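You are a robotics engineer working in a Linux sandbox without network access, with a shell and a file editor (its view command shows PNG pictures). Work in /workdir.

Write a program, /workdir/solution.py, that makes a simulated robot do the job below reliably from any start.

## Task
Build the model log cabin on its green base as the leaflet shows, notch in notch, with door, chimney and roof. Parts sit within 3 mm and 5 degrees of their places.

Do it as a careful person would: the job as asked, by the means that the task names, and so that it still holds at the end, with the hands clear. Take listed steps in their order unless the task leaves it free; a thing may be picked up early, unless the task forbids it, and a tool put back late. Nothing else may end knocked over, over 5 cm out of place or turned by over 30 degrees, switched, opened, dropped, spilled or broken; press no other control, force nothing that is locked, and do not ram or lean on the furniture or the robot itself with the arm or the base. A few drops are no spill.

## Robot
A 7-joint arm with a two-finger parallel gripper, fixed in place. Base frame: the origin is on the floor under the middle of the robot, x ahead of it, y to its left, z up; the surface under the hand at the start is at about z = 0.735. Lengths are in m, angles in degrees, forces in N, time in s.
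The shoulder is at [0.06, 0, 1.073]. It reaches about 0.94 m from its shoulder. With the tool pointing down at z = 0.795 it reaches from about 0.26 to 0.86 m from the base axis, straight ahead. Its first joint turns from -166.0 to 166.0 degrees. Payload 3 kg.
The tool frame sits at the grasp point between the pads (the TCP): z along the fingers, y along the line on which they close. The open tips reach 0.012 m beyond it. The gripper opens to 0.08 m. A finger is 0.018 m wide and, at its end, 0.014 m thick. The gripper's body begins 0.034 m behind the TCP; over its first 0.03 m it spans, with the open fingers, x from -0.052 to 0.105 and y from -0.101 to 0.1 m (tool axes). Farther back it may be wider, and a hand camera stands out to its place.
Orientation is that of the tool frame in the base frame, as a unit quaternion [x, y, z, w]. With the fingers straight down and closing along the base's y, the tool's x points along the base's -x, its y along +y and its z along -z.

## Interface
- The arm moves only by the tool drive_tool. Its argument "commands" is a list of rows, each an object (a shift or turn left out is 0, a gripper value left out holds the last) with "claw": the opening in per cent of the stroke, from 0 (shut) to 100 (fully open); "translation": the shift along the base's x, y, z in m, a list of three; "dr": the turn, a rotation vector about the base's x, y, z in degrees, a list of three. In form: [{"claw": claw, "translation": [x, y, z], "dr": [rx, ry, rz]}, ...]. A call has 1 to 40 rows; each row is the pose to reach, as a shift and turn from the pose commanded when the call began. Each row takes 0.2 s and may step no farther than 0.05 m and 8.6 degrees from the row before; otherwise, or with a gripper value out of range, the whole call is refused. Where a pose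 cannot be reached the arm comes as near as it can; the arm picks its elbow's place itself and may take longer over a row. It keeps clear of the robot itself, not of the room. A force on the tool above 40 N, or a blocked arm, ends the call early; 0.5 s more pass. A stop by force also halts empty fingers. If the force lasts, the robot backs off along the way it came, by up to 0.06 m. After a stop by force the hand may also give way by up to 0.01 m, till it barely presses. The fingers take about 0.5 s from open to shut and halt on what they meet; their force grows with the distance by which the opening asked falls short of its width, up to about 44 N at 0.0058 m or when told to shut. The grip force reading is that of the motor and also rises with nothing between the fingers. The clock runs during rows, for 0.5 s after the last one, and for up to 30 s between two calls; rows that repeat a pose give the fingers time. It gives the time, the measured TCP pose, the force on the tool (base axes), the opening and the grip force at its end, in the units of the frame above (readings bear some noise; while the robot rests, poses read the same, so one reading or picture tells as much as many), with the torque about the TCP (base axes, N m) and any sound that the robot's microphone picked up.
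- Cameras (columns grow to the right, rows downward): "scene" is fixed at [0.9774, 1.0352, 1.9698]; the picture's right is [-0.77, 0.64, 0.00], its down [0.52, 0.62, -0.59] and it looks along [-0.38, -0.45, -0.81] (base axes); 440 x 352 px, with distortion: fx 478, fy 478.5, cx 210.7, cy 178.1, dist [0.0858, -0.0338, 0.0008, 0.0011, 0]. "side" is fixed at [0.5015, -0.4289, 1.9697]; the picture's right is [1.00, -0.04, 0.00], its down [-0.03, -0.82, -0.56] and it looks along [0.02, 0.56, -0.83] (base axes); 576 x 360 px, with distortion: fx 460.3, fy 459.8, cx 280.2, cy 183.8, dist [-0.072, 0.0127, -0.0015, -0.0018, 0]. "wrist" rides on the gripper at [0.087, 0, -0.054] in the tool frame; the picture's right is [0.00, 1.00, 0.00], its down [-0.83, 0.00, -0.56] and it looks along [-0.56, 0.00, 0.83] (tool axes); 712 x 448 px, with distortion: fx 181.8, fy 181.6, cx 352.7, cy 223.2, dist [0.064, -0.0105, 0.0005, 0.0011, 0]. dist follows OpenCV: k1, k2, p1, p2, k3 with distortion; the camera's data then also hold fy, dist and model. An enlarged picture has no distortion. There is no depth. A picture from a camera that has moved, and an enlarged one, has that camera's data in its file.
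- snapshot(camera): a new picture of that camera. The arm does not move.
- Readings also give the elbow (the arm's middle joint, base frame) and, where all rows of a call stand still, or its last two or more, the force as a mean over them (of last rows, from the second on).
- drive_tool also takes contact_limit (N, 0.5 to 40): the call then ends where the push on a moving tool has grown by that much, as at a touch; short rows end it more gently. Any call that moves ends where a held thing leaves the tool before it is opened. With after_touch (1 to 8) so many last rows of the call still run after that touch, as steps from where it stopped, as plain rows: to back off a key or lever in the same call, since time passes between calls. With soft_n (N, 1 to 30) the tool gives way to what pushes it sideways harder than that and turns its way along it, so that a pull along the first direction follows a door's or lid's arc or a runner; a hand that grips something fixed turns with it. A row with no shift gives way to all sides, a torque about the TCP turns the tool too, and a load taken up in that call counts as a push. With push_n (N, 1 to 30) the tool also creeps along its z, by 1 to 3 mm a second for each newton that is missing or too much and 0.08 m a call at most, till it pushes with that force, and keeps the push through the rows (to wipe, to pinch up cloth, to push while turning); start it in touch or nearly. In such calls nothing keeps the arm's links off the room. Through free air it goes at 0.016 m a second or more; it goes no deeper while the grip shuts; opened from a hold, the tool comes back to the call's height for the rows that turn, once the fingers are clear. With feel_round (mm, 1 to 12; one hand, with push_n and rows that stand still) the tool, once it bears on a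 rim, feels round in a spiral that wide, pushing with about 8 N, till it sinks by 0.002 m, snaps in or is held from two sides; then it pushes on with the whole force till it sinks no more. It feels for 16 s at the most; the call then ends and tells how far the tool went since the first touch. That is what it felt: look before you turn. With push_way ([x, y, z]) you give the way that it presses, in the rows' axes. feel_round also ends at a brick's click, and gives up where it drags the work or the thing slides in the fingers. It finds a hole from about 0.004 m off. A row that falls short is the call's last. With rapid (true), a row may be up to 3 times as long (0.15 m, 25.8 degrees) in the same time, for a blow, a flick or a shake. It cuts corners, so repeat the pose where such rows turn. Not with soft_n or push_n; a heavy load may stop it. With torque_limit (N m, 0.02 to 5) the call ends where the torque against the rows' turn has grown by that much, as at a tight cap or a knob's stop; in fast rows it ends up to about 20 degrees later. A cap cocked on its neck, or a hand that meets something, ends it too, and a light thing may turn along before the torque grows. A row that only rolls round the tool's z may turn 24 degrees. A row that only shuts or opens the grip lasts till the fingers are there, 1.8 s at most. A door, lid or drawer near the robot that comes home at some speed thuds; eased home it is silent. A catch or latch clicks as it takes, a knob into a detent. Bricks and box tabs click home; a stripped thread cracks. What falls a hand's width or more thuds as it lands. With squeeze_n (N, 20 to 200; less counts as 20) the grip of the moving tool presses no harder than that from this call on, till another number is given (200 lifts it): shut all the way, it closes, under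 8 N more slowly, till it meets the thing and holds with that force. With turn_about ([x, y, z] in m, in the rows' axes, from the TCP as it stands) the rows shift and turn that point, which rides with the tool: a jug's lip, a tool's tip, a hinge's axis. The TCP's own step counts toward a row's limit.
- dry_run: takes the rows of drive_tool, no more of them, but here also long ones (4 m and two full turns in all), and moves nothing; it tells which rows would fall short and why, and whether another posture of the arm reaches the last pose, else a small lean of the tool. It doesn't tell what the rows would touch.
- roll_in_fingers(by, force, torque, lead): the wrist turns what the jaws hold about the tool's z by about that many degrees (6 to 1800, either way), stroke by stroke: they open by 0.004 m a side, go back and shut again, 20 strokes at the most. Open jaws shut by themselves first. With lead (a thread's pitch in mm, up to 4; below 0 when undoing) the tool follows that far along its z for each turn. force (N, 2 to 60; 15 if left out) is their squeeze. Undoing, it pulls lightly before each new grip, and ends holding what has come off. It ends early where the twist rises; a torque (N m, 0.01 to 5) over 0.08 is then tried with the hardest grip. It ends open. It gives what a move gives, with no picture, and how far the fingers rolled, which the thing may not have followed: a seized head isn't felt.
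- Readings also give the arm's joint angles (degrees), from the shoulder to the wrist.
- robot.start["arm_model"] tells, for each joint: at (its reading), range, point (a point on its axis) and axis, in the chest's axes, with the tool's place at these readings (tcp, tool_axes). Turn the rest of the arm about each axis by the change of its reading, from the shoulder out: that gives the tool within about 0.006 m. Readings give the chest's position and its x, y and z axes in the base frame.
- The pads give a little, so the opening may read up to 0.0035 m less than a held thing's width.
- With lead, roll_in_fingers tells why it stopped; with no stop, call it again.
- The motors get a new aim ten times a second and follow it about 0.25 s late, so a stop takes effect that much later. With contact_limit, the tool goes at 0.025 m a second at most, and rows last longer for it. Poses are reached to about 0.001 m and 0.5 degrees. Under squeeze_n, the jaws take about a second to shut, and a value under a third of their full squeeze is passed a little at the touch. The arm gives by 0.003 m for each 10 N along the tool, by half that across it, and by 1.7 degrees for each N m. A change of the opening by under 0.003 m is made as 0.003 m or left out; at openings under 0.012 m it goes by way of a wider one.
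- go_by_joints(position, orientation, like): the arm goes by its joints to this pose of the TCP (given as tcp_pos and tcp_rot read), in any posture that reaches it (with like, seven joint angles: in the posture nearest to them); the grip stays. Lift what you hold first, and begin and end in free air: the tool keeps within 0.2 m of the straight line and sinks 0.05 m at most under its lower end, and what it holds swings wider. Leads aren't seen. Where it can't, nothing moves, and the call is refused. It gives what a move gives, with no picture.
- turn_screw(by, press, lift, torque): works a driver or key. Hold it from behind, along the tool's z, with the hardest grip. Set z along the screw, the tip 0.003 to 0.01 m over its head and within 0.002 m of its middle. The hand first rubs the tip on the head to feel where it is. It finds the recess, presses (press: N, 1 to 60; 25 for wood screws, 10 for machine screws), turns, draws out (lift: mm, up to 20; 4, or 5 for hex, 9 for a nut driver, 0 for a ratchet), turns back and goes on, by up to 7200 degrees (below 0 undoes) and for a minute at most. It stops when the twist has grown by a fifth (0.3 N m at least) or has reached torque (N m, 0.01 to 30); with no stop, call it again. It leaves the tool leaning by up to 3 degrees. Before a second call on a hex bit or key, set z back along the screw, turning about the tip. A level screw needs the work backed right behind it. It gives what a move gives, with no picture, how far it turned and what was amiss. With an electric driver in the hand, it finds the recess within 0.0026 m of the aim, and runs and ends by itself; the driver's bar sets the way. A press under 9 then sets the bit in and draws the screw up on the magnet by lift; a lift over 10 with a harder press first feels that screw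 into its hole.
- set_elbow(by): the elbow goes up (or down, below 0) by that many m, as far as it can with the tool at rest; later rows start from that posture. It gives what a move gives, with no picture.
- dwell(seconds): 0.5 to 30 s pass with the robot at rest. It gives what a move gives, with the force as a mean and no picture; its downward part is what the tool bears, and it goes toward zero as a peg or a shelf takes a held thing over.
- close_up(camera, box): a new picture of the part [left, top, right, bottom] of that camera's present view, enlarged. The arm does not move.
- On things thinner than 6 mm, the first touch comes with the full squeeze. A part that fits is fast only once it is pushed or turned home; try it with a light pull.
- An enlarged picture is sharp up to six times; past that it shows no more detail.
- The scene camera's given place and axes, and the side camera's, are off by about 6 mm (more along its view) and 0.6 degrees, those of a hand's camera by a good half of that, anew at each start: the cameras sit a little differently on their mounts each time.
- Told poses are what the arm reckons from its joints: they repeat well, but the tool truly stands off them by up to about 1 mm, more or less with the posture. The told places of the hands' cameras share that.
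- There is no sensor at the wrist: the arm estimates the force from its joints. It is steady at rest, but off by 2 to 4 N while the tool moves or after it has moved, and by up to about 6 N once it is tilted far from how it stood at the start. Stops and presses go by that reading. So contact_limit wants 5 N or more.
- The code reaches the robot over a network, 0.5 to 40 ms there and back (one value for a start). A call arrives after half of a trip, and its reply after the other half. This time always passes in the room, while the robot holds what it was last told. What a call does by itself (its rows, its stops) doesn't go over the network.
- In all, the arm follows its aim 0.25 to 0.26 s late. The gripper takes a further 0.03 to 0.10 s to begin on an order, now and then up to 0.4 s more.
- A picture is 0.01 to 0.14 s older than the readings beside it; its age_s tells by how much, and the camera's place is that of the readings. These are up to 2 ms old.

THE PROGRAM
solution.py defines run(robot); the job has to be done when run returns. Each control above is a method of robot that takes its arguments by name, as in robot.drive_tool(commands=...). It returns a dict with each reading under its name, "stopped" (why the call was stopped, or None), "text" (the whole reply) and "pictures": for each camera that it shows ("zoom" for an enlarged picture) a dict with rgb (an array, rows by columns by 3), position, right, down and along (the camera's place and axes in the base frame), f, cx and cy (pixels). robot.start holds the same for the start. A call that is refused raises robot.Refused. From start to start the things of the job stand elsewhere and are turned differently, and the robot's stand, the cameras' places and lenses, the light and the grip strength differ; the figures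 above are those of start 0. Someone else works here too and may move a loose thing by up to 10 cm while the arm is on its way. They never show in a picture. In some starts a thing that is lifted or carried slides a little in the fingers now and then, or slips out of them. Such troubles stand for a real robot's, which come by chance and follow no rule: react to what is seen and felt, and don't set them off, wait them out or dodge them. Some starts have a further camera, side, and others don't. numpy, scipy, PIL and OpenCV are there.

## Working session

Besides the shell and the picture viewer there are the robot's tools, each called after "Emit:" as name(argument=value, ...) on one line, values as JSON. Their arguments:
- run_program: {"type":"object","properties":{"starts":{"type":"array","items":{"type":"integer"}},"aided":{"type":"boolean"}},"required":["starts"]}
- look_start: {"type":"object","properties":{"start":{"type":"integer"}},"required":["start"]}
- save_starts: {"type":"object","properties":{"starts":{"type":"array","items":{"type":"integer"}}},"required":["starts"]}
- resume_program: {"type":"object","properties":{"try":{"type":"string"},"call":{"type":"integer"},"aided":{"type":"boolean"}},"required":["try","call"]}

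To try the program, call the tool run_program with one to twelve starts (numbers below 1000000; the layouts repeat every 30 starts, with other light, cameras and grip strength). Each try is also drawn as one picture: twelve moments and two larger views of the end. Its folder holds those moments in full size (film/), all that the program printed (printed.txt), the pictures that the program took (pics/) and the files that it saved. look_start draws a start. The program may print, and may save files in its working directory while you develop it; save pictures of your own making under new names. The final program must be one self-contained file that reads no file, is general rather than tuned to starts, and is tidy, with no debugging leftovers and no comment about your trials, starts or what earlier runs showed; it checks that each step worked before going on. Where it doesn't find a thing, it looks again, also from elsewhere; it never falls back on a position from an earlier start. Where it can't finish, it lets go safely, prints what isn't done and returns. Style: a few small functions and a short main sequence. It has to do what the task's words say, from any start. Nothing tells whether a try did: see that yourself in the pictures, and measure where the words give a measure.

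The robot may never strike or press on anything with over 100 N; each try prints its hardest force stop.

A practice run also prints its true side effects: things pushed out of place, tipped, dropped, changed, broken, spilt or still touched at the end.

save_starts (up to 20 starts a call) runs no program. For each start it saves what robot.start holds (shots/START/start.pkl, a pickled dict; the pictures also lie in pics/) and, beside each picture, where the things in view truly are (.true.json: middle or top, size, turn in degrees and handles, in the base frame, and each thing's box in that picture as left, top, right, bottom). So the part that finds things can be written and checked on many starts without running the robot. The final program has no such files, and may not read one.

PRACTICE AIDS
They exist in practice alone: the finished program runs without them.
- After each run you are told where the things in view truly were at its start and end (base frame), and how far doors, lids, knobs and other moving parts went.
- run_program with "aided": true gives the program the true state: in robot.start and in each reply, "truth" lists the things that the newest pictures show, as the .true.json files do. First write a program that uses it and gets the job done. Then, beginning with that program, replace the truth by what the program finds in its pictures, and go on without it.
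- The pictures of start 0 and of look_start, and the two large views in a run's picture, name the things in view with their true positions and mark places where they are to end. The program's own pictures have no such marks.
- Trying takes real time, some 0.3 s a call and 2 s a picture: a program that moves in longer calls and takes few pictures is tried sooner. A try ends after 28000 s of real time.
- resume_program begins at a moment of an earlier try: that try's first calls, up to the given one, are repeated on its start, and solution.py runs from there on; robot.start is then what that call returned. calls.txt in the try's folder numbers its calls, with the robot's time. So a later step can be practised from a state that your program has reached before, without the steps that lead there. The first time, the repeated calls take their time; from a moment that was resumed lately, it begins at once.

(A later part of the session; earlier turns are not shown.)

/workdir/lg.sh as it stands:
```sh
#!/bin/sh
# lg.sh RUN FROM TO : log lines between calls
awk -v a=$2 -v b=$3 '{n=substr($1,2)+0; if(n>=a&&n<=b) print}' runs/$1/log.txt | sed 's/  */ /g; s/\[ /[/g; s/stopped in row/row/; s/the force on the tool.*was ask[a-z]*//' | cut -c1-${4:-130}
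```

Emit:
run_program(starts=[231,232,233,234,235,236,237,238,239,240,241,242])

```text
start 231: the program ran to its end; ended at 667 s after 438 calls; force stops 0; side effects: none; picture: runs/059_start231/film.png
truly, at the start (base frame, m): model cabin base middle [0.541, 0.348, 0.759], turned -45.0 degrees; long toy log middle [0.275, 0.281, 0.747], turned 134.0 degrees; long toy log middle [0.285, 0.433, 0.756], turned -45.0 degrees; short toy log middle [0.589, 0.059, 0.756], turned -45.0 degrees; short toy log middle [0.624, 0.094, 0.756], turned -45.0 degrees; long toy log middle [0.32, 0.469, 0.756], turned -45.0 degrees; long toy log middle [0.356, 0.504, 0.756], turned -45.0 degrees; short toy log middle [0.66, 0.129, 0.756], turned -45.0 degrees; short toy log middle [0.695, 0.165, 0.756], turned -45.0 degrees; long toy log middle [0.391, 0.54, 0.756], turned -45.0 degrees; long toy log middle [0.392, 0.674, 0.747], turned -44.0 degrees; toy gable middle [0.73, 0.2, 0.775], turned -45.0 degrees; toy roof panel middle [0.188, 0.613, 0.752], turned 139.0 degrees; toy gable middle [0.766, 0.235, 0.775], turned -45.0 degrees; toy roof panel middle [0.735, -0.066, 0.753], turned -99.0 degrees; toy ridge pole middle [0.426, 0.235, 0.752], turned -45.0 degrees
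truly, at the end (base frame, m): model cabin base middle [0.541, 0.348, 0.759], turned -45.0 degrees; long toy log middle [0.563, 0.389, 0.799], turned 135.0 degrees; long toy log middle [0.499, 0.325, 0.774], turned -45.0 degrees; short toy log middle [0.489, 0.4, 0.811], turned -135.0 degrees; short toy log middle [0.489, 0.4, 0.786], turned -135.0 degrees; long toy log middle [0.563, 0.389, 0.774], turned -45.0 degrees; long toy log middle [0.499, 0.325, 0.799], turned -45.0 degrees; short toy log middle [0.573, 0.315, 0.811], turned -135.0 degrees; short toy log middle [0.574, 0.314, 0.786], turned -135.0 degrees; long toy log middle [0.563, 0.389, 0.823], turned -45.0 degrees; long toy log middle [0.499, 0.325, 0.823], turned -45.0 degrees; toy gable middle [0.574, 0.314, 0.855], turned -135.0 degrees; toy roof panel middle [0.564, 0.391, 0.872], turned 135.0 degrees; toy gable middle [0.489, 0.399, 0.855], turned -135.0 degrees; toy roof panel middle [0.497, 0.324, 0.872], turned -45.0 degrees; toy ridge pole middle [0.531, 0.357, 0.883], turned -45.0 degrees
Trying again: the ridge pole is not where it was

start 232: the program ran to its end; ended at 730 s after 485 calls; force stops 0; side effects: none; picture: runs/059_start232/film.png
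truly, at the start (base frame, m): model cabin base middle [0.435, 0.383, 0.759], turned -45.0 degrees; long toy log middle [0.12, 0.429, 0.756], turned -54.0 degrees; long toy log middle [0.179, 0.469, 0.756], turned -45.0 degrees; short toy log middle [0.483, 0.094, 0.756], turned -45.0 degrees; short toy log middle [0.518, 0.129, 0.756], turned -45.0 degrees; long toy log middle [0.214, 0.504, 0.756], turned -45.0 degrees; long toy log middle [0.25, 0.54, 0.756], turned -45.0 degrees; short toy log middle [0.554, 0.165, 0.756], turned -45.0 degrees; short toy log middle [0.589, 0.2, 0.756], turned -45.0 degrees; long toy log middle [0.285, 0.575, 0.756], turned -45.0 degrees; long toy log middle [0.337, 0.77, 0.747], turned -26.0 degrees; toy gable middle [0.624, 0.235, 0.775], turned -45.0 degrees; toy roof panel middle [0.075, 0.633, 0.752], turned -53.0 degrees; toy gable middle [0.66, 0.271, 0.775], turned -45.0 degrees; toy roof panel middle [0.67, 0.005, 0.756], turned 30.0 degrees; toy ridge pole middle [0.288, 0.294, 0.752], turned 121.0 degrees
truly, at the end (base frame, m): model cabin base middle [0.435, 0.383, 0.759], turned -45.0 degrees; long toy log middle [0.457, 0.425, 0.774], turned -45.0 degrees; long toy log middle [0.457, 0.424, 0.799], turned -45.0 degrees; short toy log middle [0.383, 0.435, 0.811], turned -135.0 degrees; short toy log middle [0.383, 0.435, 0.786], turned -135.0 degrees; long toy log middle [0.393, 0.361, 0.774], turned -45.0 degrees; long toy log middle [0.393, 0.36, 0.799], turned -45.0 degrees; short toy log middle [0.467, 0.35, 0.811], turned -135.0 degrees; short toy log middle [0.467, 0.35, 0.786], turned -135.0 degrees; long toy log middle [0.457, 0.424, 0.823], turned -45.0 degrees; long toy log middle [0.392, 0.361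, 0.823], turned 135.0 degrees; toy gable middle [0.467, 0.35, 0.855], turned -135.0 degrees; toy roof panel middle [0.459, 0.426, 0.872], turned -45.0 degrees; toy gable middle [0.383, 0.435, 0.855], turned -135.0 degrees; toy roof panel middle [0.392, 0.359, 0.872], turned 135.0 degrees; toy ridge pole middle [0.425, 0.392, 0.883], turned 135.0 degrees
Trying again: the roof panel slipped out of the fingers

start 233: the program ran to its end; ended at 672 s after 430 calls; force stops 0; side effects: none; picture: runs/059_start233/film.png
truly, at the start (base frame, m): model cabin base middle [0.47, 0.418, 0.759], turned -45.0 degrees; long toy log middle [0.179, 0.469, 0.756], turned -45.0 degrees; long toy log middle [0.214, 0.504, 0.756], turned -45.0 degrees; short toy log middle [0.518, 0.129, 0.756], turned -45.0 degrees; short toy log middle [0.554, 0.165, 0.756], turned -45.0 degrees; long toy log middle [0.25, 0.54, 0.756], turned -45.0 degrees; long toy log middle [0.285, 0.575, 0.756], turned -45.0 degrees; short toy log middle [0.589, 0.2, 0.756], turned -45.0 degrees; short toy log middle [0.624, 0.235, 0.756], turned -45.0 degrees; long toy log middle [0.32, 0.61, 0.756], turned -45.0 degrees; long toy log middle [0.371, 0.688, 0.747], turned 133.0 degrees; toy gable middle [0.66, 0.271, 0.775], turned -45.0 degrees; toy roof panel middle [0.083, 0.627, 0.756], turned 27.0 degrees; toy gable middle [0.695, 0.306, 0.775], turned -45.0 degrees; toy roof panel middle [0.745, 0.071, 0.752], turned -49.0 degrees; toy ridge pole middle [0.286, 0.289, 0.743], turned -37.0 degrees
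truly, at the end (base frame, m): model cabin base middle [0.47, 0.418, 0.759], turned -45.0 degrees; long toy log middle [0.492, 0.461, 0.799], turned -45.0 degrees; long toy log middle [0.429, 0.396, 0.799], turned -45.0 degrees; short toy log middle [0.418, 0.47, 0.811], turned -135.0 degrees; short toy log middle [0.503, 0.386, 0.786], turned -134.0 degrees; long toy log middle [0.492, 0.46, 0.774], turned -44.0 degrees; long toy log middle [0.429, 0.396, 0.774], turned -45.0 degrees; short toy log middle [0.503, 0.386, 0.811], turned -135.0 degrees; short toy log middle [0.419, 0.47, 0.786], turned -135.0 degrees; long toy log middle [0.492, 0.46, 0.823], turned -45.0 degrees; long toy log middle [0.429, 0.396, 0.823], turned 135.0 degrees; toy gable middle [0.502, 0.386, 0.855], turned -135.0 degrees; toy roof panel middle [0.426, 0.395, 0.872], turned -45.0 degrees; toy gable middle [0.418, 0.471, 0.855], turned -135.0 degrees; toy roof panel middle [0.493, 0.462, 0.872], turned -45.0 degrees; toy ridge pole middle [0.461, 0.428, 0.883], turned -45.0 degrees
Trying again: the ridge pole slipped out of the fingers

start 234: the program ran to its end; ended at 680 s after 446 calls; force stops 0; side effects: none; picture: runs/059_start234/film.png
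truly, at the start (base frame, m): model cabin base middle [0.528, 0.013, 0.759], turned -90.0 degrees; long toy log middle [0.358, 0.255, 0.756], turned -90.0 degrees; long toy log middle [0.408, 0.255, 0.756], turned -90.0 degrees; short toy log middle [0.358, -0.225, 0.756], turned -90.0 degrees; short toy log middle [0.408, -0.225, 0.756], turned -90.0 degrees; long toy log middle [0.458, 0.255, 0.756], turned -90.0 degrees; long toy log middle [0.508, 0.255, 0.756], turned -90.0 degrees; short toy log middle [0.458, -0.225, 0.756], turned -90.0 degrees; short toy log middle [0.508, -0.225, 0.756], turned -90.0 degrees; long toy log middle [0.558, 0.255, 0.756], turned -90.0 degrees; long toy log middle [0.661, 0.418, 0.752], turned -123.0 degrees; toy gable middle [0.558, -0.225, 0.775], turned -90.0 degrees; toy roof panel middle [0.429, 0.439, 0.756], turned -41.0 degrees; toy gable middle [0.608, -0.225, 0.775], turned -90.0 degrees; toy roof panel middle [0.353, -0.4, 0.753], turned -135.0 degrees; toy ridge pole middle [0.342, 0.045, 0.752], turned -96.0 degrees
truly, at the end (base frame, m): model cabin base middle [0.528, 0.013, 0.759], turned -90.0 degrees; long toy log middle [0.483, 0.027, 0.799], turned -90.0 degrees; long toy log middle [0.573, 0.027, 0.799], turned -90.0 degrees; short toy log middle [0.528, 0.087, 0.811], turned -180.0 degrees; short toy log middle [0.528, 0.087, 0.786], turned -180.0 degrees; long toy log middle [0.483, 0.027, 0.774], turned -90.0 degrees; long toy log middle [0.573, 0.027, 0.823], turned -90.0 degrees; short toy log middle [0.529, -0.033, 0.811], turned -180.0 degrees; short toy log middle [0.529, -0.033, 0.786], turned -180.0 degrees; long toy log middle [0.483, 0.027, 0.823], turned -90.0 degrees; long toy log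 middle [0.574, 0.027, 0.774], turned -90.0 degrees; toy gable middle [0.528, -0.033, 0.855], turned -179.0 degrees; toy roof panel middle [0.575, 0.028, 0.872], turned -89.0 degrees; toy gable middle [0.527, 0.087, 0.855], turned -180.0 degrees; toy roof panel middle [0.48, 0.028, 0.872], turned -89.0 degrees; toy ridge pole middle [0.528, 0.028, 0.883], turned 91.0 degrees
Trying again: the ridge pole does not stay put

start 235: the program ran to its end; ended at 628 s after 421 calls; force stops 0; side effects: none; picture: runs/059_start235/film.png
truly, at the start (base frame, m): model cabin base middle [0.364, 0.454, 0.759], turned -45.0 degrees; long toy log middle [0.171, 0.328, 0.747], turned -36.0 degrees; long toy log middle [0.108, 0.54, 0.756], turned -45.0 degrees; short toy log middle [0.459, 0.105, 0.756], turned 145.0 degrees; short toy log middle [0.448, 0.2, 0.756], turned -45.0 degrees; long toy log middle [0.143, 0.575, 0.756], turned -45.0 degrees; long toy log middle [0.179, 0.61, 0.756], turned -45.0 degrees; short toy log middle [0.483, 0.236, 0.756], turned -45.0 degrees; short toy log middle [0.518, 0.271, 0.756], turned -45.0 degrees; long toy log middle [0.214, 0.646, 0.756], turned -45.0 degrees; long toy log middle [0.276, 0.771, 0.752], turned -141.0 degrees; toy gable middle [0.554, 0.306, 0.775], turned -45.0 degrees; toy roof panel middle [-0.017, 0.731, 0.752], turned -161.0 degrees; toy gable middle [0.589, 0.342, 0.775], turned -45.0 degrees; toy roof panel middle [0.599, 0.094, 0.752], turned -29.0 degrees; toy ridge pole middle [0.25, 0.342, 0.752], turned -45.0 degrees
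truly, at the end (base frame, m): model cabin base middle [0.364, 0.454, 0.759], turned -45.0 degrees; long toy log middle [0.386, 0.495, 0.823], turned -45.0 degrees; long toy log middle [0.386, 0.495, 0.799], turned -45.0 degrees; short toy log middle [0.312, 0.506, 0.811], turned 45.0 degrees; short toy log middle [0.397, 0.421, 0.811], turned -135.0 degrees; long toy log middle [0.322, 0.432, 0.774], turned -45.0 degrees; long toy log middle [0.322, 0.432, 0.799], turned -45.0 degrees; short toy log middle [0.311, 0.506, 0.786], turned -135.0 degrees; short toy log middle [0.396, 0.421, 0.786], turned -135.0 degrees; long toy log middle [0.322, 0.431, 0.823], turned -45.0 degrees; long toy log middle [0.386, 0.496, 0.774], turned -45.0 degrees; toy gable middle [0.396, 0.421, 0.855], turned -135.0 degrees; toy roof panel middle [0.387, 0.497, 0.872], turned 135.0 degrees; toy gable middle [0.311, 0.505, 0.855], turned -135.0 degrees; toy roof panel middle [0.32, 0.43, 0.872], turned -45.0 degrees; toy ridge pole middle [0.354, 0.463, 0.885], turned -45.0 degrees

start 236: the program ran to its end; ended at 3086 s after 1343 calls; force stops 0; side effects: none; picture: runs/059_start236/film.png
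truly, at the start (base frame, m): model cabin base middle [0.505, 0.312, 0.759], turned -45.0 degrees; long toy log middle [0.226, 0.329, 0.756], turned 153.0 degrees; long toy log middle [0.25, 0.398, 0.756], turned -45.0 degrees; short toy log middle [0.554, 0.023, 0.756], turned -45.0 degrees; short toy log middle [0.589, 0.059, 0.756], turned -45.0 degrees; long toy log middle [0.285, 0.434, 0.756], turned -45.0 degrees; long toy log middle [0.32, 0.469, 0.756], turned -45.0 degrees; short toy log middle [0.668, 0.057, 0.756], turned -38.0 degrees; short toy log middle [0.66, 0.13, 0.756], turned -45.0 degrees; long toy log middle [0.356, 0.504, 0.756], turned -45.0 degrees; long toy log middle [0.355, 0.733, 0.747], turned -38.0 degrees; toy gable middle [0.794, 0.098, 0.775], turned -134.0 degrees; toy roof panel middle [0.118, 0.603, 0.752], turned -93.0 degrees; toy gable middle [0.73, 0.2, 0.775], turned -45.0 degrees; toy roof panel middle [0.71, -0.114, 0.752], turned 55.0 degrees; toy ridge pole middle [0.391, 0.2, 0.752], turned -45.0 degrees
truly, at the end (base frame, m): model cabin base middle [0.505, 0.312, 0.759], turned -45.0 degrees; long toy log middle [0.527, 0.354, 0.799], turned 135.0 degrees; long toy log middle [0.463, 0.29, 0.774], turned -45.0 degrees; short toy log middle [0.539, 0.28, 0.811], turned -135.0 degrees; short toy log middle [0.453, 0.365, 0.786], turned -135.0 degrees; long toy log middle [0.527, 0.354, 0.774], turned -45.0 degrees; long toy log middle [0.464, 0.29, 0.823], turned 135.0 degrees; short toy log middle [0.538, 0.28, 0.786], turned 45.0 degrees; short toy log middle [0.454, 0.364, 0.811], turned -135.0 degrees; long toy log middle [0.528, 0.354, 0.823], turned -45.0 degrees; long toy log middle [0.464, 0.29, 0.799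], turned -45.0 degrees; toy gable middle [0.539, 0.279, 0.855], turned -135.0 degrees; toy roof panel middle [0.387, 0.561, 0.756], turned -49.0 degrees; toy gable middle [0.454, 0.365, 0.855], turned 45.0 degrees; toy roof panel middle [0.53, 0.355, 0.872], turned 135.0 degrees; toy ridge pole middle [0.496, 0.322, 0.883], turned -45.0 degrees
Trying again: a short log has moved
Trying again: the chimney does not go down
Trying again: the door slipped out of the fingers
Trying again: the roof panel slipped out of the fingers
Trying again: the roof panel is not where it was
Trying again: the roof panel is not where it was
Trying again: no roof panel can be gripped
Trying again: no roof panel is in sight
Trying again: no roof panel is in sight
Trying again: no roof panel is in sight
Trying again: no roof panel can be gripped
Trying again: no roof panel is in sight
Trying again: no roof panel is in sight
Trying again: no roof panel is in sight
Trying again: no roof panel can be gripped
Trying again: no roof panel is in sight
Trying again: the roof panel is not where it was
Trying again: no roof panel can be gripped
Trying again: no roof panel can be gripped
Not done: the roof panel could not be seated, so the steps from there on are left

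start 237: the program ran to its end; ended at 631 s after 412 calls; force stops 0; side effects: none; picture: runs/059_start237/film.png
truly, at the start (base frame, m): model cabin base middle [0.505, 0.383, 0.759], turned -45.0 degrees; long toy log middle [0.214, 0.433, 0.756], turned -45.0 degrees; long toy log middle [0.25, 0.469, 0.756], turned -45.0 degrees; short toy log middle [0.554, 0.094, 0.756], turned -45.0 degrees; short toy log middle [0.589, 0.129, 0.756], turned -45.0 degrees; long toy log middle [0.285, 0.504, 0.756], turned -45.0 degrees; long toy log middle [0.32, 0.54, 0.756], turned -45.0 degrees; short toy log middle [0.624, 0.165, 0.756], turned -45.0 degrees; short toy log middle [0.66, 0.2, 0.756], turned -45.0 degrees; long toy log middle [0.356, 0.575, 0.756], turned -45.0 degrees; long toy log middle [0.406, 0.647, 0.747], turned -45.0 degrees; toy gable middle [0.695, 0.235, 0.775], turned -45.0 degrees; toy roof panel middle [0.077, 0.666, 0.747], turned -139.0 degrees; toy gable middle [0.73, 0.271, 0.775], turned -45.0 degrees; toy roof panel middle [0.759, 0.03, 0.756], turned -156.0 degrees; toy ridge pole middle [0.376, 0.267, 0.752], turned -57.0 degrees
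truly, at the end (base frame, m): model cabin base middle [0.505, 0.383, 0.759], turned -45.0 degrees; long toy log middle [0.527, 0.424, 0.799], turned -45.0 degrees; long toy log middle [0.527, 0.424, 0.774], turned -45.0 degrees; short toy log middle [0.453, 0.435, 0.811], turned -135.0 degrees; short toy log middle [0.538, 0.35, 0.811], turned -135.0 degrees; long toy log middle [0.464, 0.361, 0.774], turned -45.0 degrees; long toy log middle [0.464, 0.361, 0.799], turned -45.0 degrees; short toy log middle [0.453, 0.435, 0.786], turned -135.0 degrees; short toy log middle [0.538, 0.35, 0.786], turned -135.0 degrees; long toy log middle [0.527, 0.424, 0.823], turned -45.0 degrees; long toy log middle [0.464, 0.361, 0.823], turned -45.0 degrees; toy gable middle [0.537, 0.35, 0.855], turned -135.0 degrees; toy roof panel middle [0.462, 0.359, 0.872], turned 135.0 degrees; toy gable middle [0.453, 0.435, 0.855], turned -135.0 degrees; toy roof panel middle [0.529, 0.426, 0.872], turned -45.0 degrees; toy ridge pole middle [0.495, 0.392, 0.883], turned -45.0 degrees

start 238: the program ran to its end; ended at 648 s after 424 calls; force stops 0; side effects: none; picture: runs/059_start238/film.png
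truly, at the start (base frame, m): model cabin base middle [0.435, 0.383, 0.759], turned -45.0 degrees; long toy log middle [0.144, 0.433, 0.756], turned -45.0 degrees; long toy log middle [0.179, 0.469, 0.756], turned -45.0 degrees; short toy log middle [0.483, 0.094, 0.756], turned -45.0 degrees; short toy log middle [0.518, 0.129, 0.756], turned -45.0 degrees; long toy log middle [0.214, 0.504, 0.756], turned -45.0 degrees; long toy log middle [0.25, 0.54, 0.756], turned -45.0 degrees; short toy log middle [0.554, 0.165, 0.756], turned -45.0 degrees; short toy log middle [0.589, 0.2, 0.756], turned -45.0 degrees; long toy log middle [0.285, 0.575, 0.756], turned -45.0 degrees; long toy log middle [0.296, 0.624, 0.756], turned -45.0 degrees; toy gable middle [0.624, 0.235, 0.775], turned -45.0 degrees; toy roof panel middle [0.028, 0.608, 0.752], turned -10.0 degrees; toy gable middle [0.66, 0.271, 0.775], turned -45.0 degrees; toy roof panel middle [0.698, 0.044, 0.753], turned 180.0 degrees; toy ridge pole middle [0.275, 0.201, 0.743], turned 134.0 degrees
truly, at the end (base frame, m): model cabin base middle [0.435, 0.383, 0.759], turned -45.0 degrees; long toy log middle [0.457, 0.425, 0.799], turned -45.0 degrees; long toy log middle [0.393, 0.361, 0.774], turned -45.0 degrees; short toy log middle [0.382, 0.436, 0.811], turned -135.0 degrees; short toy log middle [0.383, 0.435, 0.786], turned -135.0 degrees; long toy log middle [0.457, 0.425, 0.774], turned -45.0 degrees; long toy log middle [0.393, 0.361, 0.799], turned -45.0 degrees; short toy log middle [0.467, 0.351, 0.811], turned -135.0 degrees; short toy log middle [0.467, 0.351, 0.786], turned -135.0 degrees; long toy log middle [0.457, 0.425, 0.823], turned -45.0 degrees; long toy log middle [0.393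, 0.361, 0.823], turned -45.0 degrees; toy gable middle [0.468, 0.35, 0.855], turned -135.0 degrees; toy roof panel middle [0.391, 0.36, 0.872], turned -45.0 degrees; toy gable middle [0.383, 0.435, 0.855], turned -135.0 degrees; toy roof panel middle [0.459, 0.426, 0.872], turned -45.0 degrees; toy ridge pole middle [0.425, 0.393, 0.883], turned 135.0 degrees

start 239: the program ran to its end; ended at 663 s after 422 calls; force stops 0; side effects: none; picture: runs/059_start239/film.png
truly, at the start (base frame, m): model cabin base middle [0.528, -0.137, 0.759], turned -90.0 degrees; long toy log middle [0.294, 0.015, 0.747], turned 84.0 degrees; long toy log middle [0.408, 0.105, 0.756], turned -90.0 degrees; short toy log middle [0.358, -0.375, 0.756], turned -90.0 degrees; short toy log middle [0.408, -0.375, 0.756], turned -90.0 degrees; long toy log middle [0.458, 0.105, 0.756], turned -90.0 degrees; long toy log middle [0.508, 0.105, 0.756], turned -90.0 degrees; short toy log middle [0.458, -0.375, 0.756], turned -90.0 degrees; short toy log middle [0.508, -0.375, 0.756], turned -90.0 degrees; long toy log middle [0.558, 0.105, 0.756], turned -90.0 degrees; long toy log middle [0.663, 0.202, 0.747], turned -89.0 degrees; toy gable middle [0.558, -0.375, 0.775], turned -90.0 degrees; toy roof panel middle [0.462, 0.343, 0.748], turned 12.0 degrees; toy gable middle [0.601, -0.41, 0.775], turned 86.0 degrees; toy roof panel middle [0.375, -0.569, 0.753], turned 135.0 degrees; toy ridge pole middle [0.368, -0.135, 0.752], turned -90.0 degrees
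truly, at the end (base frame, m): model cabin base middle [0.528, -0.137, 0.759], turned -90.0 degrees; long toy log middle [0.483, -0.123, 0.823], turned 90.0 degrees; long toy log middle [0.483, -0.123, 0.774], turned -90.0 degrees; short toy log middle [0.528, -0.063, 0.811], turned 0.0 degrees; short toy log middle [0.528, -0.184, 0.811], turned 0.0 degrees; long toy log middle [0.574, -0.124, 0.774], turned -90.0 degrees; long toy log middle [0.574, -0.123, 0.799], turned -90.0 degrees; short toy log middle [0.529, -0.063, 0.786], turned -180.0 degrees; short toy log middle [0.528, -0.183, 0.786], turned 180.0 degrees; long toy log middle [0.483, -0.124, 0.799], turned -90.0 degrees; long toy log middle [0.574, -0.123, 0.823], turned -90.0 degrees; toy gable middle [0.528, -0.183, 0.855], turned 180.0 degrees; toy roof panel middle [0.576, -0.123, 0.872], turned 89.0 degrees; toy gable middle [0.529, -0.063, 0.855], turned 0.0 degrees; toy roof panel middle [0.481, -0.123, 0.872], turned -91.0 degrees; toy ridge pole middle [0.528, -0.123, 0.883], turned -90.0 degrees

start 240: the program ran to its end; ended at 659 s after 430 calls; force stops 0; side effects: none; picture: runs/059_start240/film.png
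truly, at the start (base frame, m): model cabin base middle [0.541, 0.418, 0.759], turned -45.0 degrees; long toy log middle [0.25, 0.469, 0.756], turned -45.0 degrees; long toy log middle [0.285, 0.504, 0.756], turned -45.0 degrees; short toy log middle [0.589, 0.13, 0.756], turned -45.0 degrees; short toy log middle [0.624, 0.165, 0.756], turned -45.0 degrees; long toy log middle [0.32, 0.54, 0.756], turned -45.0 degrees; long toy log middle [0.356, 0.575, 0.756], turned -45.0 degrees; short toy log middle [0.66, 0.2, 0.756], turned -45.0 degrees; short toy log middle [0.695, 0.236, 0.756], turned -45.0 degrees; long toy log middle [0.391, 0.61, 0.756], turned -45.0 degrees; long toy log middle [0.348, 0.802, 0.752], turned -80.0 degrees; toy gable middle [0.73, 0.271, 0.775], turned -45.0 degrees; toy roof panel middle [0.177, 0.723, 0.752], turned 125.0 degrees; toy gable middle [0.766, 0.306, 0.775], turned -45.0 degrees; toy roof panel middle [0.725, 0.05, 0.756], turned -128.0 degrees; toy ridge pole middle [0.426, 0.306, 0.752], turned -45.0 degrees
truly, at the end (base frame, m): model cabin base middle [0.541, 0.418, 0.759], turned -45.0 degrees; long toy log middle [0.499, 0.396, 0.799], turned -45.0 degrees; long toy log middle [0.499, 0.397, 0.774], turned -45.0 degrees; short toy log middle [0.574, 0.386, 0.811], turned -135.0 degrees; short toy log middle [0.574, 0.386, 0.786], turned -136.0 degrees; long toy log middle [0.563, 0.46, 0.774], turned -45.0 degrees; long toy log middle [0.563, 0.46, 0.823], turned -45.0 degrees; short toy log middle [0.489, 0.47, 0.786], turned -135.0 degrees; short toy log middle [0.489, 0.47, 0.811], turned -135.0 degrees; long toy log middle [0.499, 0.397, 0.823], turned -44.0 degrees; long toy log middle [0.563, 0.46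, 0.799], turned -45.0 degrees; toy gable middle [0.574, 0.386, 0.855], turned -135.0 degrees; toy roof panel middle [0.498, 0.395, 0.872], turned 135.0 degrees; toy gable middle [0.489, 0.471, 0.855], turned -135.0 degrees; toy roof panel middle [0.565, 0.461, 0.872], turned -45.0 degrees; toy ridge pole middle [0.531, 0.428, 0.883], turned -45.0 degrees
Trying again: the short log is not where it was

start 241: the program ran to its end; ended at 654 s after 443 calls; force stops 0; side effects: none; picture: runs/059_start241/film.png
truly, at the start (base frame, m): model cabin base middle [0.541, 0.348, 0.759], turned -45.0 degrees; long toy log middle [0.323, 0.246, 0.747], turned 138.0 degrees; long toy log middle [0.285, 0.433, 0.756], turned -45.0 degrees; short toy log middle [0.589, 0.059, 0.756], turned -45.0 degrees; short toy log middle [0.624, 0.094, 0.756], turned -45.0 degrees; long toy log middle [0.32, 0.469, 0.756], turned -45.0 degrees; long toy log middle [0.356, 0.504, 0.756], turned -45.0 degrees; short toy log middle [0.66, 0.129, 0.756], turned -45.0 degrees; short toy log middle [0.695, 0.165, 0.756], turned -45.0 degrees; long toy log middle [0.391, 0.54, 0.756], turned -45.0 degrees; long toy log middle [0.426, 0.575, 0.756], turned -45.0 degrees; toy gable middle [0.73, 0.2, 0.775], turned -45.0 degrees; toy roof panel middle [0.087, 0.647, 0.747], turned -147.0 degrees; toy gable middle [0.766, 0.235, 0.775], turned -45.0 degrees; toy roof panel middle [0.795, -0.04, 0.752], turned -172.0 degrees; toy ridge pole middle [0.426, 0.235, 0.752], turned -45.0 degrees
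truly, at the end (base frame, m): model cabin base middle [0.541, 0.347, 0.759], turned -45.0 degrees; long toy log middle [0.499, 0.325, 0.823], turned 135.0 degrees; long toy log middle [0.499, 0.325, 0.774], turned -45.0 degrees; short toy log middle [0.489, 0.4, 0.811], turned -135.0 degrees; short toy log middle [0.488, 0.4, 0.786], turned -135.0 degrees; long toy log middle [0.563, 0.389, 0.774], turned -45.0 degrees; long toy log middle [0.563, 0.389, 0.799], turned -45.0 degrees; short toy log middle [0.574, 0.315, 0.811], turned -135.0 degrees; short toy log middle [0.573, 0.315, 0.786], turned -135.0 degrees; long toy log middle [0.499, 0.326, 0.799], turned -45.0 degrees; long toy log middle [0.563, 0.389, 0.823], turned -46.0 degrees; toy gable middle [0.573, 0.314, 0.855], turned -135.0 degrees; toy roof panel middle [0.498, 0.323, 0.872], turned 134.0 degrees; toy gable middle [0.489, 0.401, 0.855], turned -135.0 degrees; toy roof panel middle [0.564, 0.391, 0.872], turned -45.0 degrees; toy ridge pole middle [0.532, 0.357, 0.885], turned -45.0 degrees

start 242: the program ran to its end; ended at 636 s after 414 calls; force stops 0; side effects: none; picture: runs/059_start242/film.png
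truly, at the start (base frame, m): model cabin base middle [0.429, 0.462, 0.759], turned -46.0 degrees; long toy log middle [0.139, 0.519, 0.756], turned -46.0 degrees; long toy log middle [0.175, 0.554, 0.756], turned -46.0 degrees; short toy log middle [0.472, 0.173, 0.756], turned -46.0 degrees; short toy log middle [0.508, 0.207, 0.756], turned -46.0 degrees; long toy log middle [0.211, 0.588, 0.756], turned -46.0 degrees; long toy log middle [0.247, 0.623, 0.756], turned -46.0 degrees; short toy log middle [0.566, 0.211, 0.756], turned 135.0 degrees; short toy log middle [0.58, 0.277, 0.756], turned -46.0 degrees; long toy log middle [0.269, 0.682, 0.756], turned -42.0 degrees; long toy log middle [0.239, 0.798, 0.756], turned 138.0 degrees; toy gable middle [0.616, 0.311, 0.775], turned -46.0 degrees; toy roof panel middle [-0.005, 0.678, 0.752], turned 15.0 degrees; toy gable middle [0.652, 0.346, 0.775], turned -46.0 degrees; toy roof panel middle [0.601, 0.046, 0.752], turned -58.0 degrees; toy ridge pole middle [0.322, 0.334, 0.752], turned 133.0 degrees
truly, at the end (base frame, m): model cabin base middle [0.429, 0.462, 0.759], turned -46.0 degrees; long toy log middle [0.453, 0.504, 0.799], turned -46.0 degrees; long toy log middle [0.388, 0.441, 0.774], turned -46.0 degrees; short toy log middle [0.378, 0.516, 0.811], turned -136.0 degrees; short toy log middle [0.461, 0.43, 0.811], turned -136.0 degrees; long toy log middle [0.453, 0.504, 0.774], turned -46.0 degrees; long toy log middle [0.387, 0.441, 0.799], turned -47.0 degrees; short toy log middle [0.378, 0.516, 0.786], turned 44.0 degrees; short toy log middle [0.461, 0.43, 0.786], turned -136.0 degrees; long toy log middle [0.453, 0.504, 0.823], turned -46.0 degrees; long toy log middle [0.388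, 0.441, 0.823], turned 134.0 degrees; toy gable middle [0.462, 0.429, 0.855], turned -136.0 degrees; toy roof panel middle [0.454, 0.506, 0.872], turned -46.0 degrees; toy gable middle [0.379, 0.515, 0.855], turned -137.0 degrees; toy roof panel middle [0.386, 0.44, 0.872], turned -46.0 degrees; toy ridge pole middle [0.421, 0.473, 0.883], turned 134.0 degrees
```

```bash
cd /workdir; cp -r src old/src_059; for s in 235 241 237; do echo == $s; ./lg.sh 059_start$s 0 2000 170 | grep -i "ridge\|panel" | tail -22; done
```

```text
== 235
c167 shows ridge pole 0.61 [-265.9 -107.2 -10. -7.1 0.1 -0.1] pic47
c270 shows roof panel 0.76 [434.7 -87.8 -15.7 0.4 5.8 15.6] pic72
c356 sight ridge pole 0.77 [-265.4 -107.5 -9.8 -8.3 -0.2 -0.1] pic91
c359 take ridge pole 0 [-265.4 -107. -2. 176.5 -0.1 -0.3] [-0. -0.7 8. -175. -0. 0. ] 
c362 load ridge pole 0.69 [-265.6 -77.7 30.4 -5.7 -0.3 -0.1] [-0.7 -0.1 -0.4 3. 0. -0. ] pic93
c367 load ridge pole 0.69 [0.3 -0.3 144.6 -2.9 0.2 0.3] [0.2 -0.7 0.5 -2.9 0.2 -0. ] pic94
c373 down ridge pole 0 [-0.2 -0.3 122.9 -0.1 -0.4 -0. ] [-0.2 0.2 -1.2 -0.1 0.4 -0. ] 
c376 seated ridge pole 0.71 [-0.1 -0. 123.1 -0.1 -1.7 -0.2] [0.2 -0.1 1.9 -0.1 -1.7 -0.3] pic95
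c381 sight roof panel 0.8 [-451.5 -72.9 -16.2 -0.3 -5.6 64.4] pic96
c383 sight roof panel 0.8 [-451.8 -72.9 -16.4 -0.3 -5.5 64.4] pic97
c385 take roof panel 0 [-452.5 -74.1 3.3 179.5 -5.6 64.5] [-0. -0. 19. 180. 0. 0.] 
c388 load roof panel 0.78 [-451.8 -73. 23.5 -0.5 -5.5 64.4] [-0.5 -0.2 0.4 -0. -0.1 0.1] pic98
c393 load roof panel 0.76 [-0. 43.9 129.9 -28.8 -0.1 0.2] [-0.1 -1. -0.2 0. -0. -0.1] pic99
c396 down roof panel 0 [-0.6 43.7 106.7 -28.8 -0.1 0.2] [-0.2 0.7 -0.5 0.1 0.2 -0.2] 
c399 seated roof panel 0.79 [-0.8 44.5 103.9 -29.1 0. 0. ] [-0.2 1.4 -0.8 -0.1 -0. 0.1] pic100
c404 sight roof panel 0.76 [434. -88.2 -16.6 1.2 5.9 15.5] pic101
c406 take roof panel 0 [434.6 -88.7 6.3 -178.8 -9. 15.3] [-2.1 0. 22.7 180. -15. 0. ] 
c409 load roof panel 0.75 [434.5 -88.2 23.7 1. 5.6 15.4] [0.2 -0.4 -0.5 -0.7 0.6 0. ] pic102
c414 load roof panel 0.69 [-1.4 -42.7 129.9 29.3 0.1 0.2] [-0.3 0.4 0.2 0.1 -0.3 -0.2] pic103
c417 down roof panel 0 [-1.1 -43.8 105.8 28.9 -0.1 0.4] [-0.8 -0.6 -0.1 0. -0.1 -0.3] 
c420 shows roof panel 0.63 [-0.5 43.7 104.7 28.9 0. -179.9] pic104
c420 seated roof panel 0.81 [-0.5 -45.3 104.3 29.2 0. 0.1] [-0.1 -1.7 -0.1 0.3 0. -0. ] pic104
== 241
c157 seated ridge pole 0.73 [-370. -95.2 -9.8 -0.4 -0.1 -90. ] [-0.3 -0.6 0.3 -0.4 -0.1 0.1] pic46
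c296 shows roof panel 0.73 [467.6 -94.3 -15.6 -1. 5.8 53.1] pic78
c380 sight ridge pole 0.72 [-370. -95. -9.6 -6.8 -0.2 -90. ] pic96
c382 sight ridge pole 0.73 [-370. -94.8 -10. -3.2 -0.1 -90. ] pic97
c384 take ridge pole 0 [-370.6 -94.7 -1.9 -178.2 0.1 -89.9] [-0. -0.7 8. -175. -0. 0. ] 
c387 load ridge pole 0.65 [-370.5 -77.9 30.2 -0.2 -0.2 -90. ] [0.2 0.7 -0.2 3. 0.3 0.1] pic98
c392 load ridge pole 0.65 [0.8 -0.3 145.2 -0.6 -0. -0.1] [0.3 -0.2 0.2 -0.5 -0. -0.1] pic99
c395 down ridge pole 0 [0.7 0. 122.8 0.1 0.3 -0.1] [0.4 -0. -1.5 0. -0.3 -0. ] 
c398 seated ridge pole 0.69 [0.5 0.1 123.4 0.9 1.3 -0.1] [0.5 0.2 1.6 0.9 1.3 0. ] pic100
c403 sight roof panel 0.76 [467.2 -93.9 -16.4 0.2 5.5 53.1] pic101
c405 take roof panel 0 [468.2 -93.3 2.5 179.7 -5.3 -126.8] [-0. 0. 19. 180. 0. 180.] 
c408 load roof panel 0.65 [467.7 -94. 24. 0.5 5.5 53.1] [-0.4 0.1 -0.4 -0.5 0.2 0.1] pic102
c413 load roof panel 0.74 [0.7 43.3 131.3 28.6 0.2 -179.8] [0.4 -0.1 -0.4 0. -0. -0. ] pic103
c416 down roof panel 0 [-0.2 44.5 107.2 28.9 0.1 179.9] [-0.5 -0.1 -0.6 0. 0.1 0. ] 
c419 seated roof panel 0.75 [-0.4 44.3 104.9 29.3 -0.1 179.7] [0.9 -1. -0.6 0.3 -0.1 -0.1] pic104
c425 sight roof panel 0.77 [-517.9 -109. -20.9 0. 0.1 77.5] pic105
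c427 take roof panel 0 [-512.2 -82.5 1.4 -179.8 15.3 77.6] [27.1 0. 22.7 180. 15. 0. ] 
c430 load roof panel 0.7 [-517.5 -109.8 18.9 0.3 0.2 77.4] [-0.3 0.7 0.4 0.1 0.1 0.1] pic106
c436 load roof panel 0.73 [0.4 -43.2 130.9 29.4 -0. -0.1] [-0. -0. -0.7 0.1 0.1 -0. ] pic107
c439 down roof panel 0 [0.4 -43.7 106.6 29.4 -0.1 -0.2] [-0.1 -0.7 -0.9 0.4 0.1 -0.2] 
c442 shows roof panel 0.59 [0.3 43.5 104.9 28.9 -0. 179.9] pic108
c442 seated roof panel 0.78 [1.1 -45.2 104.4 29.1 0. -0.7] [1. -1.4 -0.3 0.2 -0.3 -0.6] pic108
== 237
c142 shows ridge pole 0.37 [-372. -84.2 -9.4 6.9 0.1 90. ] pic42
c162 shows ridge pole 0.45 [-372. -84.2 -9.4 6.9 0.1 90. ] pic47
c225 shows ridge pole 0.42 [-372. -84.2 -9.4 6.9 0.1 90. ] pic62
c349 sight ridge pole 0.71 [-371.8 -84.4 -9.3 -1.6 0.2 90.1] pic90
c352 sight ridge pole 0.73 [-371.7 -84.3 -9. 2.5 0.2 90. ] pic91
c354 take ridge pole 0 [-371.7 -84. -1.8 177.4 -0. -89.7] [-0. 0. 8. 180. 0. 180.] 
c357 load ridge pole 0.58 [-371. -78. 31.1 2.6 0.1 89.9] [0.4 -0.8 -0.3 -0.2 0.1 0.4] pic92
c362 load ridge pole 0.57 [0.4 0.3 145.2 -4.1 0.1 -179.9] [0.2 0.4 0.2 4. -0.1 -0. ] pic93
c365 down ridge pole 0 [0.8 -0.1 122.4 -0.1 -0.2 179.7] [0.5 0. -0.8 0. -0.2 0.1] 
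c368 seated ridge pole 0.67 [0.2 -0.5 122.5 -2.8 0.6 179.7] [-0.2 0.6 1. -2.7 0.6 -0.2] pic94
c373 sight roof panel 0.81 [442.6 -70. -11.3 0.2 -0.2 69. ] pic95
c375 take roof panel 0 [442.6 -70.3 7.8 179.4 0. -111. ] [-0. 0. 19. 180. 0. 180.] 
c378 load roof panel 0.78 [443.2 -71. 28.5 0.6 -0.2 68.9] [-0.1 -1.1 0.3 -0. -0.2 0.1] pic96
c383 load roof panel 0.61 [-0.2 43.7 131.5 29.4 -0.1 -179.9] [-0.1 -0.4 -0.4 -0.3 -0. 0.1] pic97
c386 down roof panel 0 [0. 44.5 106.2 29. 0.2 179.6] [-0.4 -0. -0.4 -0.1 0. 0.3] 
c389 seated roof panel 0.79 [0.2 44.8 104.4 29.3 0.1 179.5] [0.5 -1.6 -0.3 0.4 -0. -0.2] pic98
c395 sight roof panel 0.8 [-490.1 -103.5 -21.2 -0.3 0.1 86.6] pic99
c397 take roof panel 0 [-490.6 -100. 0.5 179.7 29.8 86.3] [4. -0. 21.9 180. 30. 0. ] 
c400 load roof panel 0.74 [-490.5 -102.8 19.7 -0.6 0.7 86.7] [0. -0.8 -1.1 -0.1 -0.2 0.2] pic100
c405 load roof panel 0.67 [0.2 -43.3 130.1 29.4 0. -0.6] [-0.2 0.1 0.3 0.3 0. -0.1] pic101
c408 down roof panel 0 [0.3 -44.2 106.2 29.1 -0.2 0.2] [-0.2 -0.7 -0.4 0.1 0.2 -0.2] 
c411 seated roof panel 0.74 [1. -44.9 104.7 29.1 -0.1 -0.2] [0.4 -0.9 -0.3 0.2 -0.3 -0.2] pic102
```

```bash
cd /workdir && ./lg.sh 059_start236 0 2000 170 | grep -v "shows\|base" | awk '/roof panel slipped/{f=1} {a[NR]=$0} f&&!p{for(i=NR-8;i<NR;i++)print a[i];p=1} f{print}' | head -70
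```

```text
c512 load ridge pole 0.74 [269.2 -80.5 30.3 2.8 -0.2 0.2] [0.2 0.1 -0.3 1.7 0.1 0. ] pic125
c517 load ridge pole 0.69 [0.6 -0.3 146.5 0.1 -0.1 -0. ] [0. -0. -0.3 0.2 0.1 -0. ] pic126
c520 down ridge pole 0 [0.6 0.5 121.7 0.1 -0.1 -0. ] [0.3 -0.5 -0.6 0.1 0.1 -0. ] 
c523 seated ridge pole 0.73 [0.8 0.1 121.3 -2.1 -0.2 0. ] [0.4 0. 0.3 -2.1 -0.2 0. ] pic127
c528 sight roof panel 0.8 [-465.6 -69. -16.6 -0.3 5.4 131.5] pic128
c530 take roof panel 0 [-466.6 -67.9 2.3 -179.5 -5.3 -49. ] [-0. 0. 19. 180. 0. 180.] 
c533 load roof panel 0.78 [-466. -69. 23.6 0. 5.4 131.4] [-0.1 -0.2 -0.3 -0.4 0. -0.4] pic129
c535 ! drive_tool row 23: the held thing left the tool; the commanded pose is [-0.2, 0.4, 0.9] 0.0 []
c535 Trying again: the roof panel slipped out of the fingers
c543 seat roof panel 0.15 [5.2 40.7 110.4 25. -0.7 179.8] pic131
c570 sight roof panel 0.21 [-21.8 4.7 68.1 -13.9 2.7 -0.5] pic141
c570 Trying again: the roof panel is not where it was
c579 seat roof panel 0.14 [5.1 40.9 111.3 25.4 -1. 179.7] pic144
c623 sight roof panel 0.8 [459.3 -156.5 -16.2 3.7 -5.2 100.1] pic158
c625 take roof panel 0 [460.5 -157.7 2.8 176.1 5.3 -79.6] [-0. 0. 19. 180. 0. 180.] 
c628 load roof panel 0.74 [459.7 -156.8 24.1 4. -5.1 100.2] [0.1 -0.2 -0.5 -0.1 0.1 0.2] pic159
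c634 load roof panel 0.77 [0.1 43. 131. 29.4 0.1 -179.6] [-0.1 -0.2 -0.2 -0. 0.2 -0.2] pic160
c637 down roof panel 0 [0.8 44. 105.7 28.9 0. -179.9] [0.4 -0.3 -0. 0. 0.2 -0.3] 
c640 seated roof panel 0.8 [0.6 44.9 105. 29.5 0.1 179.8] [-0.4 -1.3 0.1 0.6 0.1 -0. ] pic161
c646 sight roof panel 0.03 [464.2 -155.5 -35.4 -26.8 -1.2 91.6] pic162
c646 Trying again: the roof panel is not where it was
c654 seat roof panel 0.14 [-6.2 -38.9 104.9 26.4 6.9 1. ] pic164
c677 Trying again: no roof panel can be gripped
c687 seat roof panel 0.09 [0.3 -42.7 106.2 36.3 -5.3 0.7] pic177
c760 Trying again: no roof panel is in sight
c766 seat roof panel 0.09 [0.4 -42.8 105.7 36.4 -4.9 0.7] pic205
c829 Trying again: no roof panel is in sight
c835 seat roof panel 0.11 [-1.6 -39.2 108.9 29.3 -0.1 -0.4] pic229
c897 Trying again: no roof panel is in sight
c903 seat roof panel 0.1 [0.4 -42.7 104.7 36.3 -4.3 0.6] pic252
c929 Trying again: no roof panel can be gripped
c938 seat roof panel 0.09 [0.3 -42.9 104.6 36.3 -4.4 0.6] pic267
c1004 Trying again: no roof panel is in sight
c1010 seat roof panel 0.09 [1.9 -40. 109.5 28.1 -3.3 -1.3] pic292
c1071 Trying again: no roof panel is in sight
c1077 seat roof panel 0.09 [0.2 -42.4 106.6 36.9 -4.8 0.6] pic315
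c1146 Trying again: no roof panel is in sight
c1152 seat roof panel 0.1 [1.9 -40.4 109.7 27.5 -4.1 -1.5] pic342
c1191 Trying again: no roof panel can be gripped
c1198 seat roof panel 0.08 [-0.1 -42.6 106.9 36.8 -3.8 0.5] pic361
c1259 Trying again: no roof panel is in sight
c1265 seat roof panel 0.09 [0.4 -42.7 106.5 36.7 -5.5 0.6] pic385
c1294 sight roof panel 0.17 [-18.4 -1.7 131.9 12. -1.6 -179.9] pic396
c1294 Trying again: the roof panel is not where it was
c1303 seat roof panel 0.12 [-1.9 -39.2 108.5 29.4 0.2 -0.4] pic400
c1328 Trying again: no roof panel can be gripped
c1335 Trying again: no roof panel can be gripped
c1342 Not done: the roof panel could not be seated, so the steps from there on are left
```

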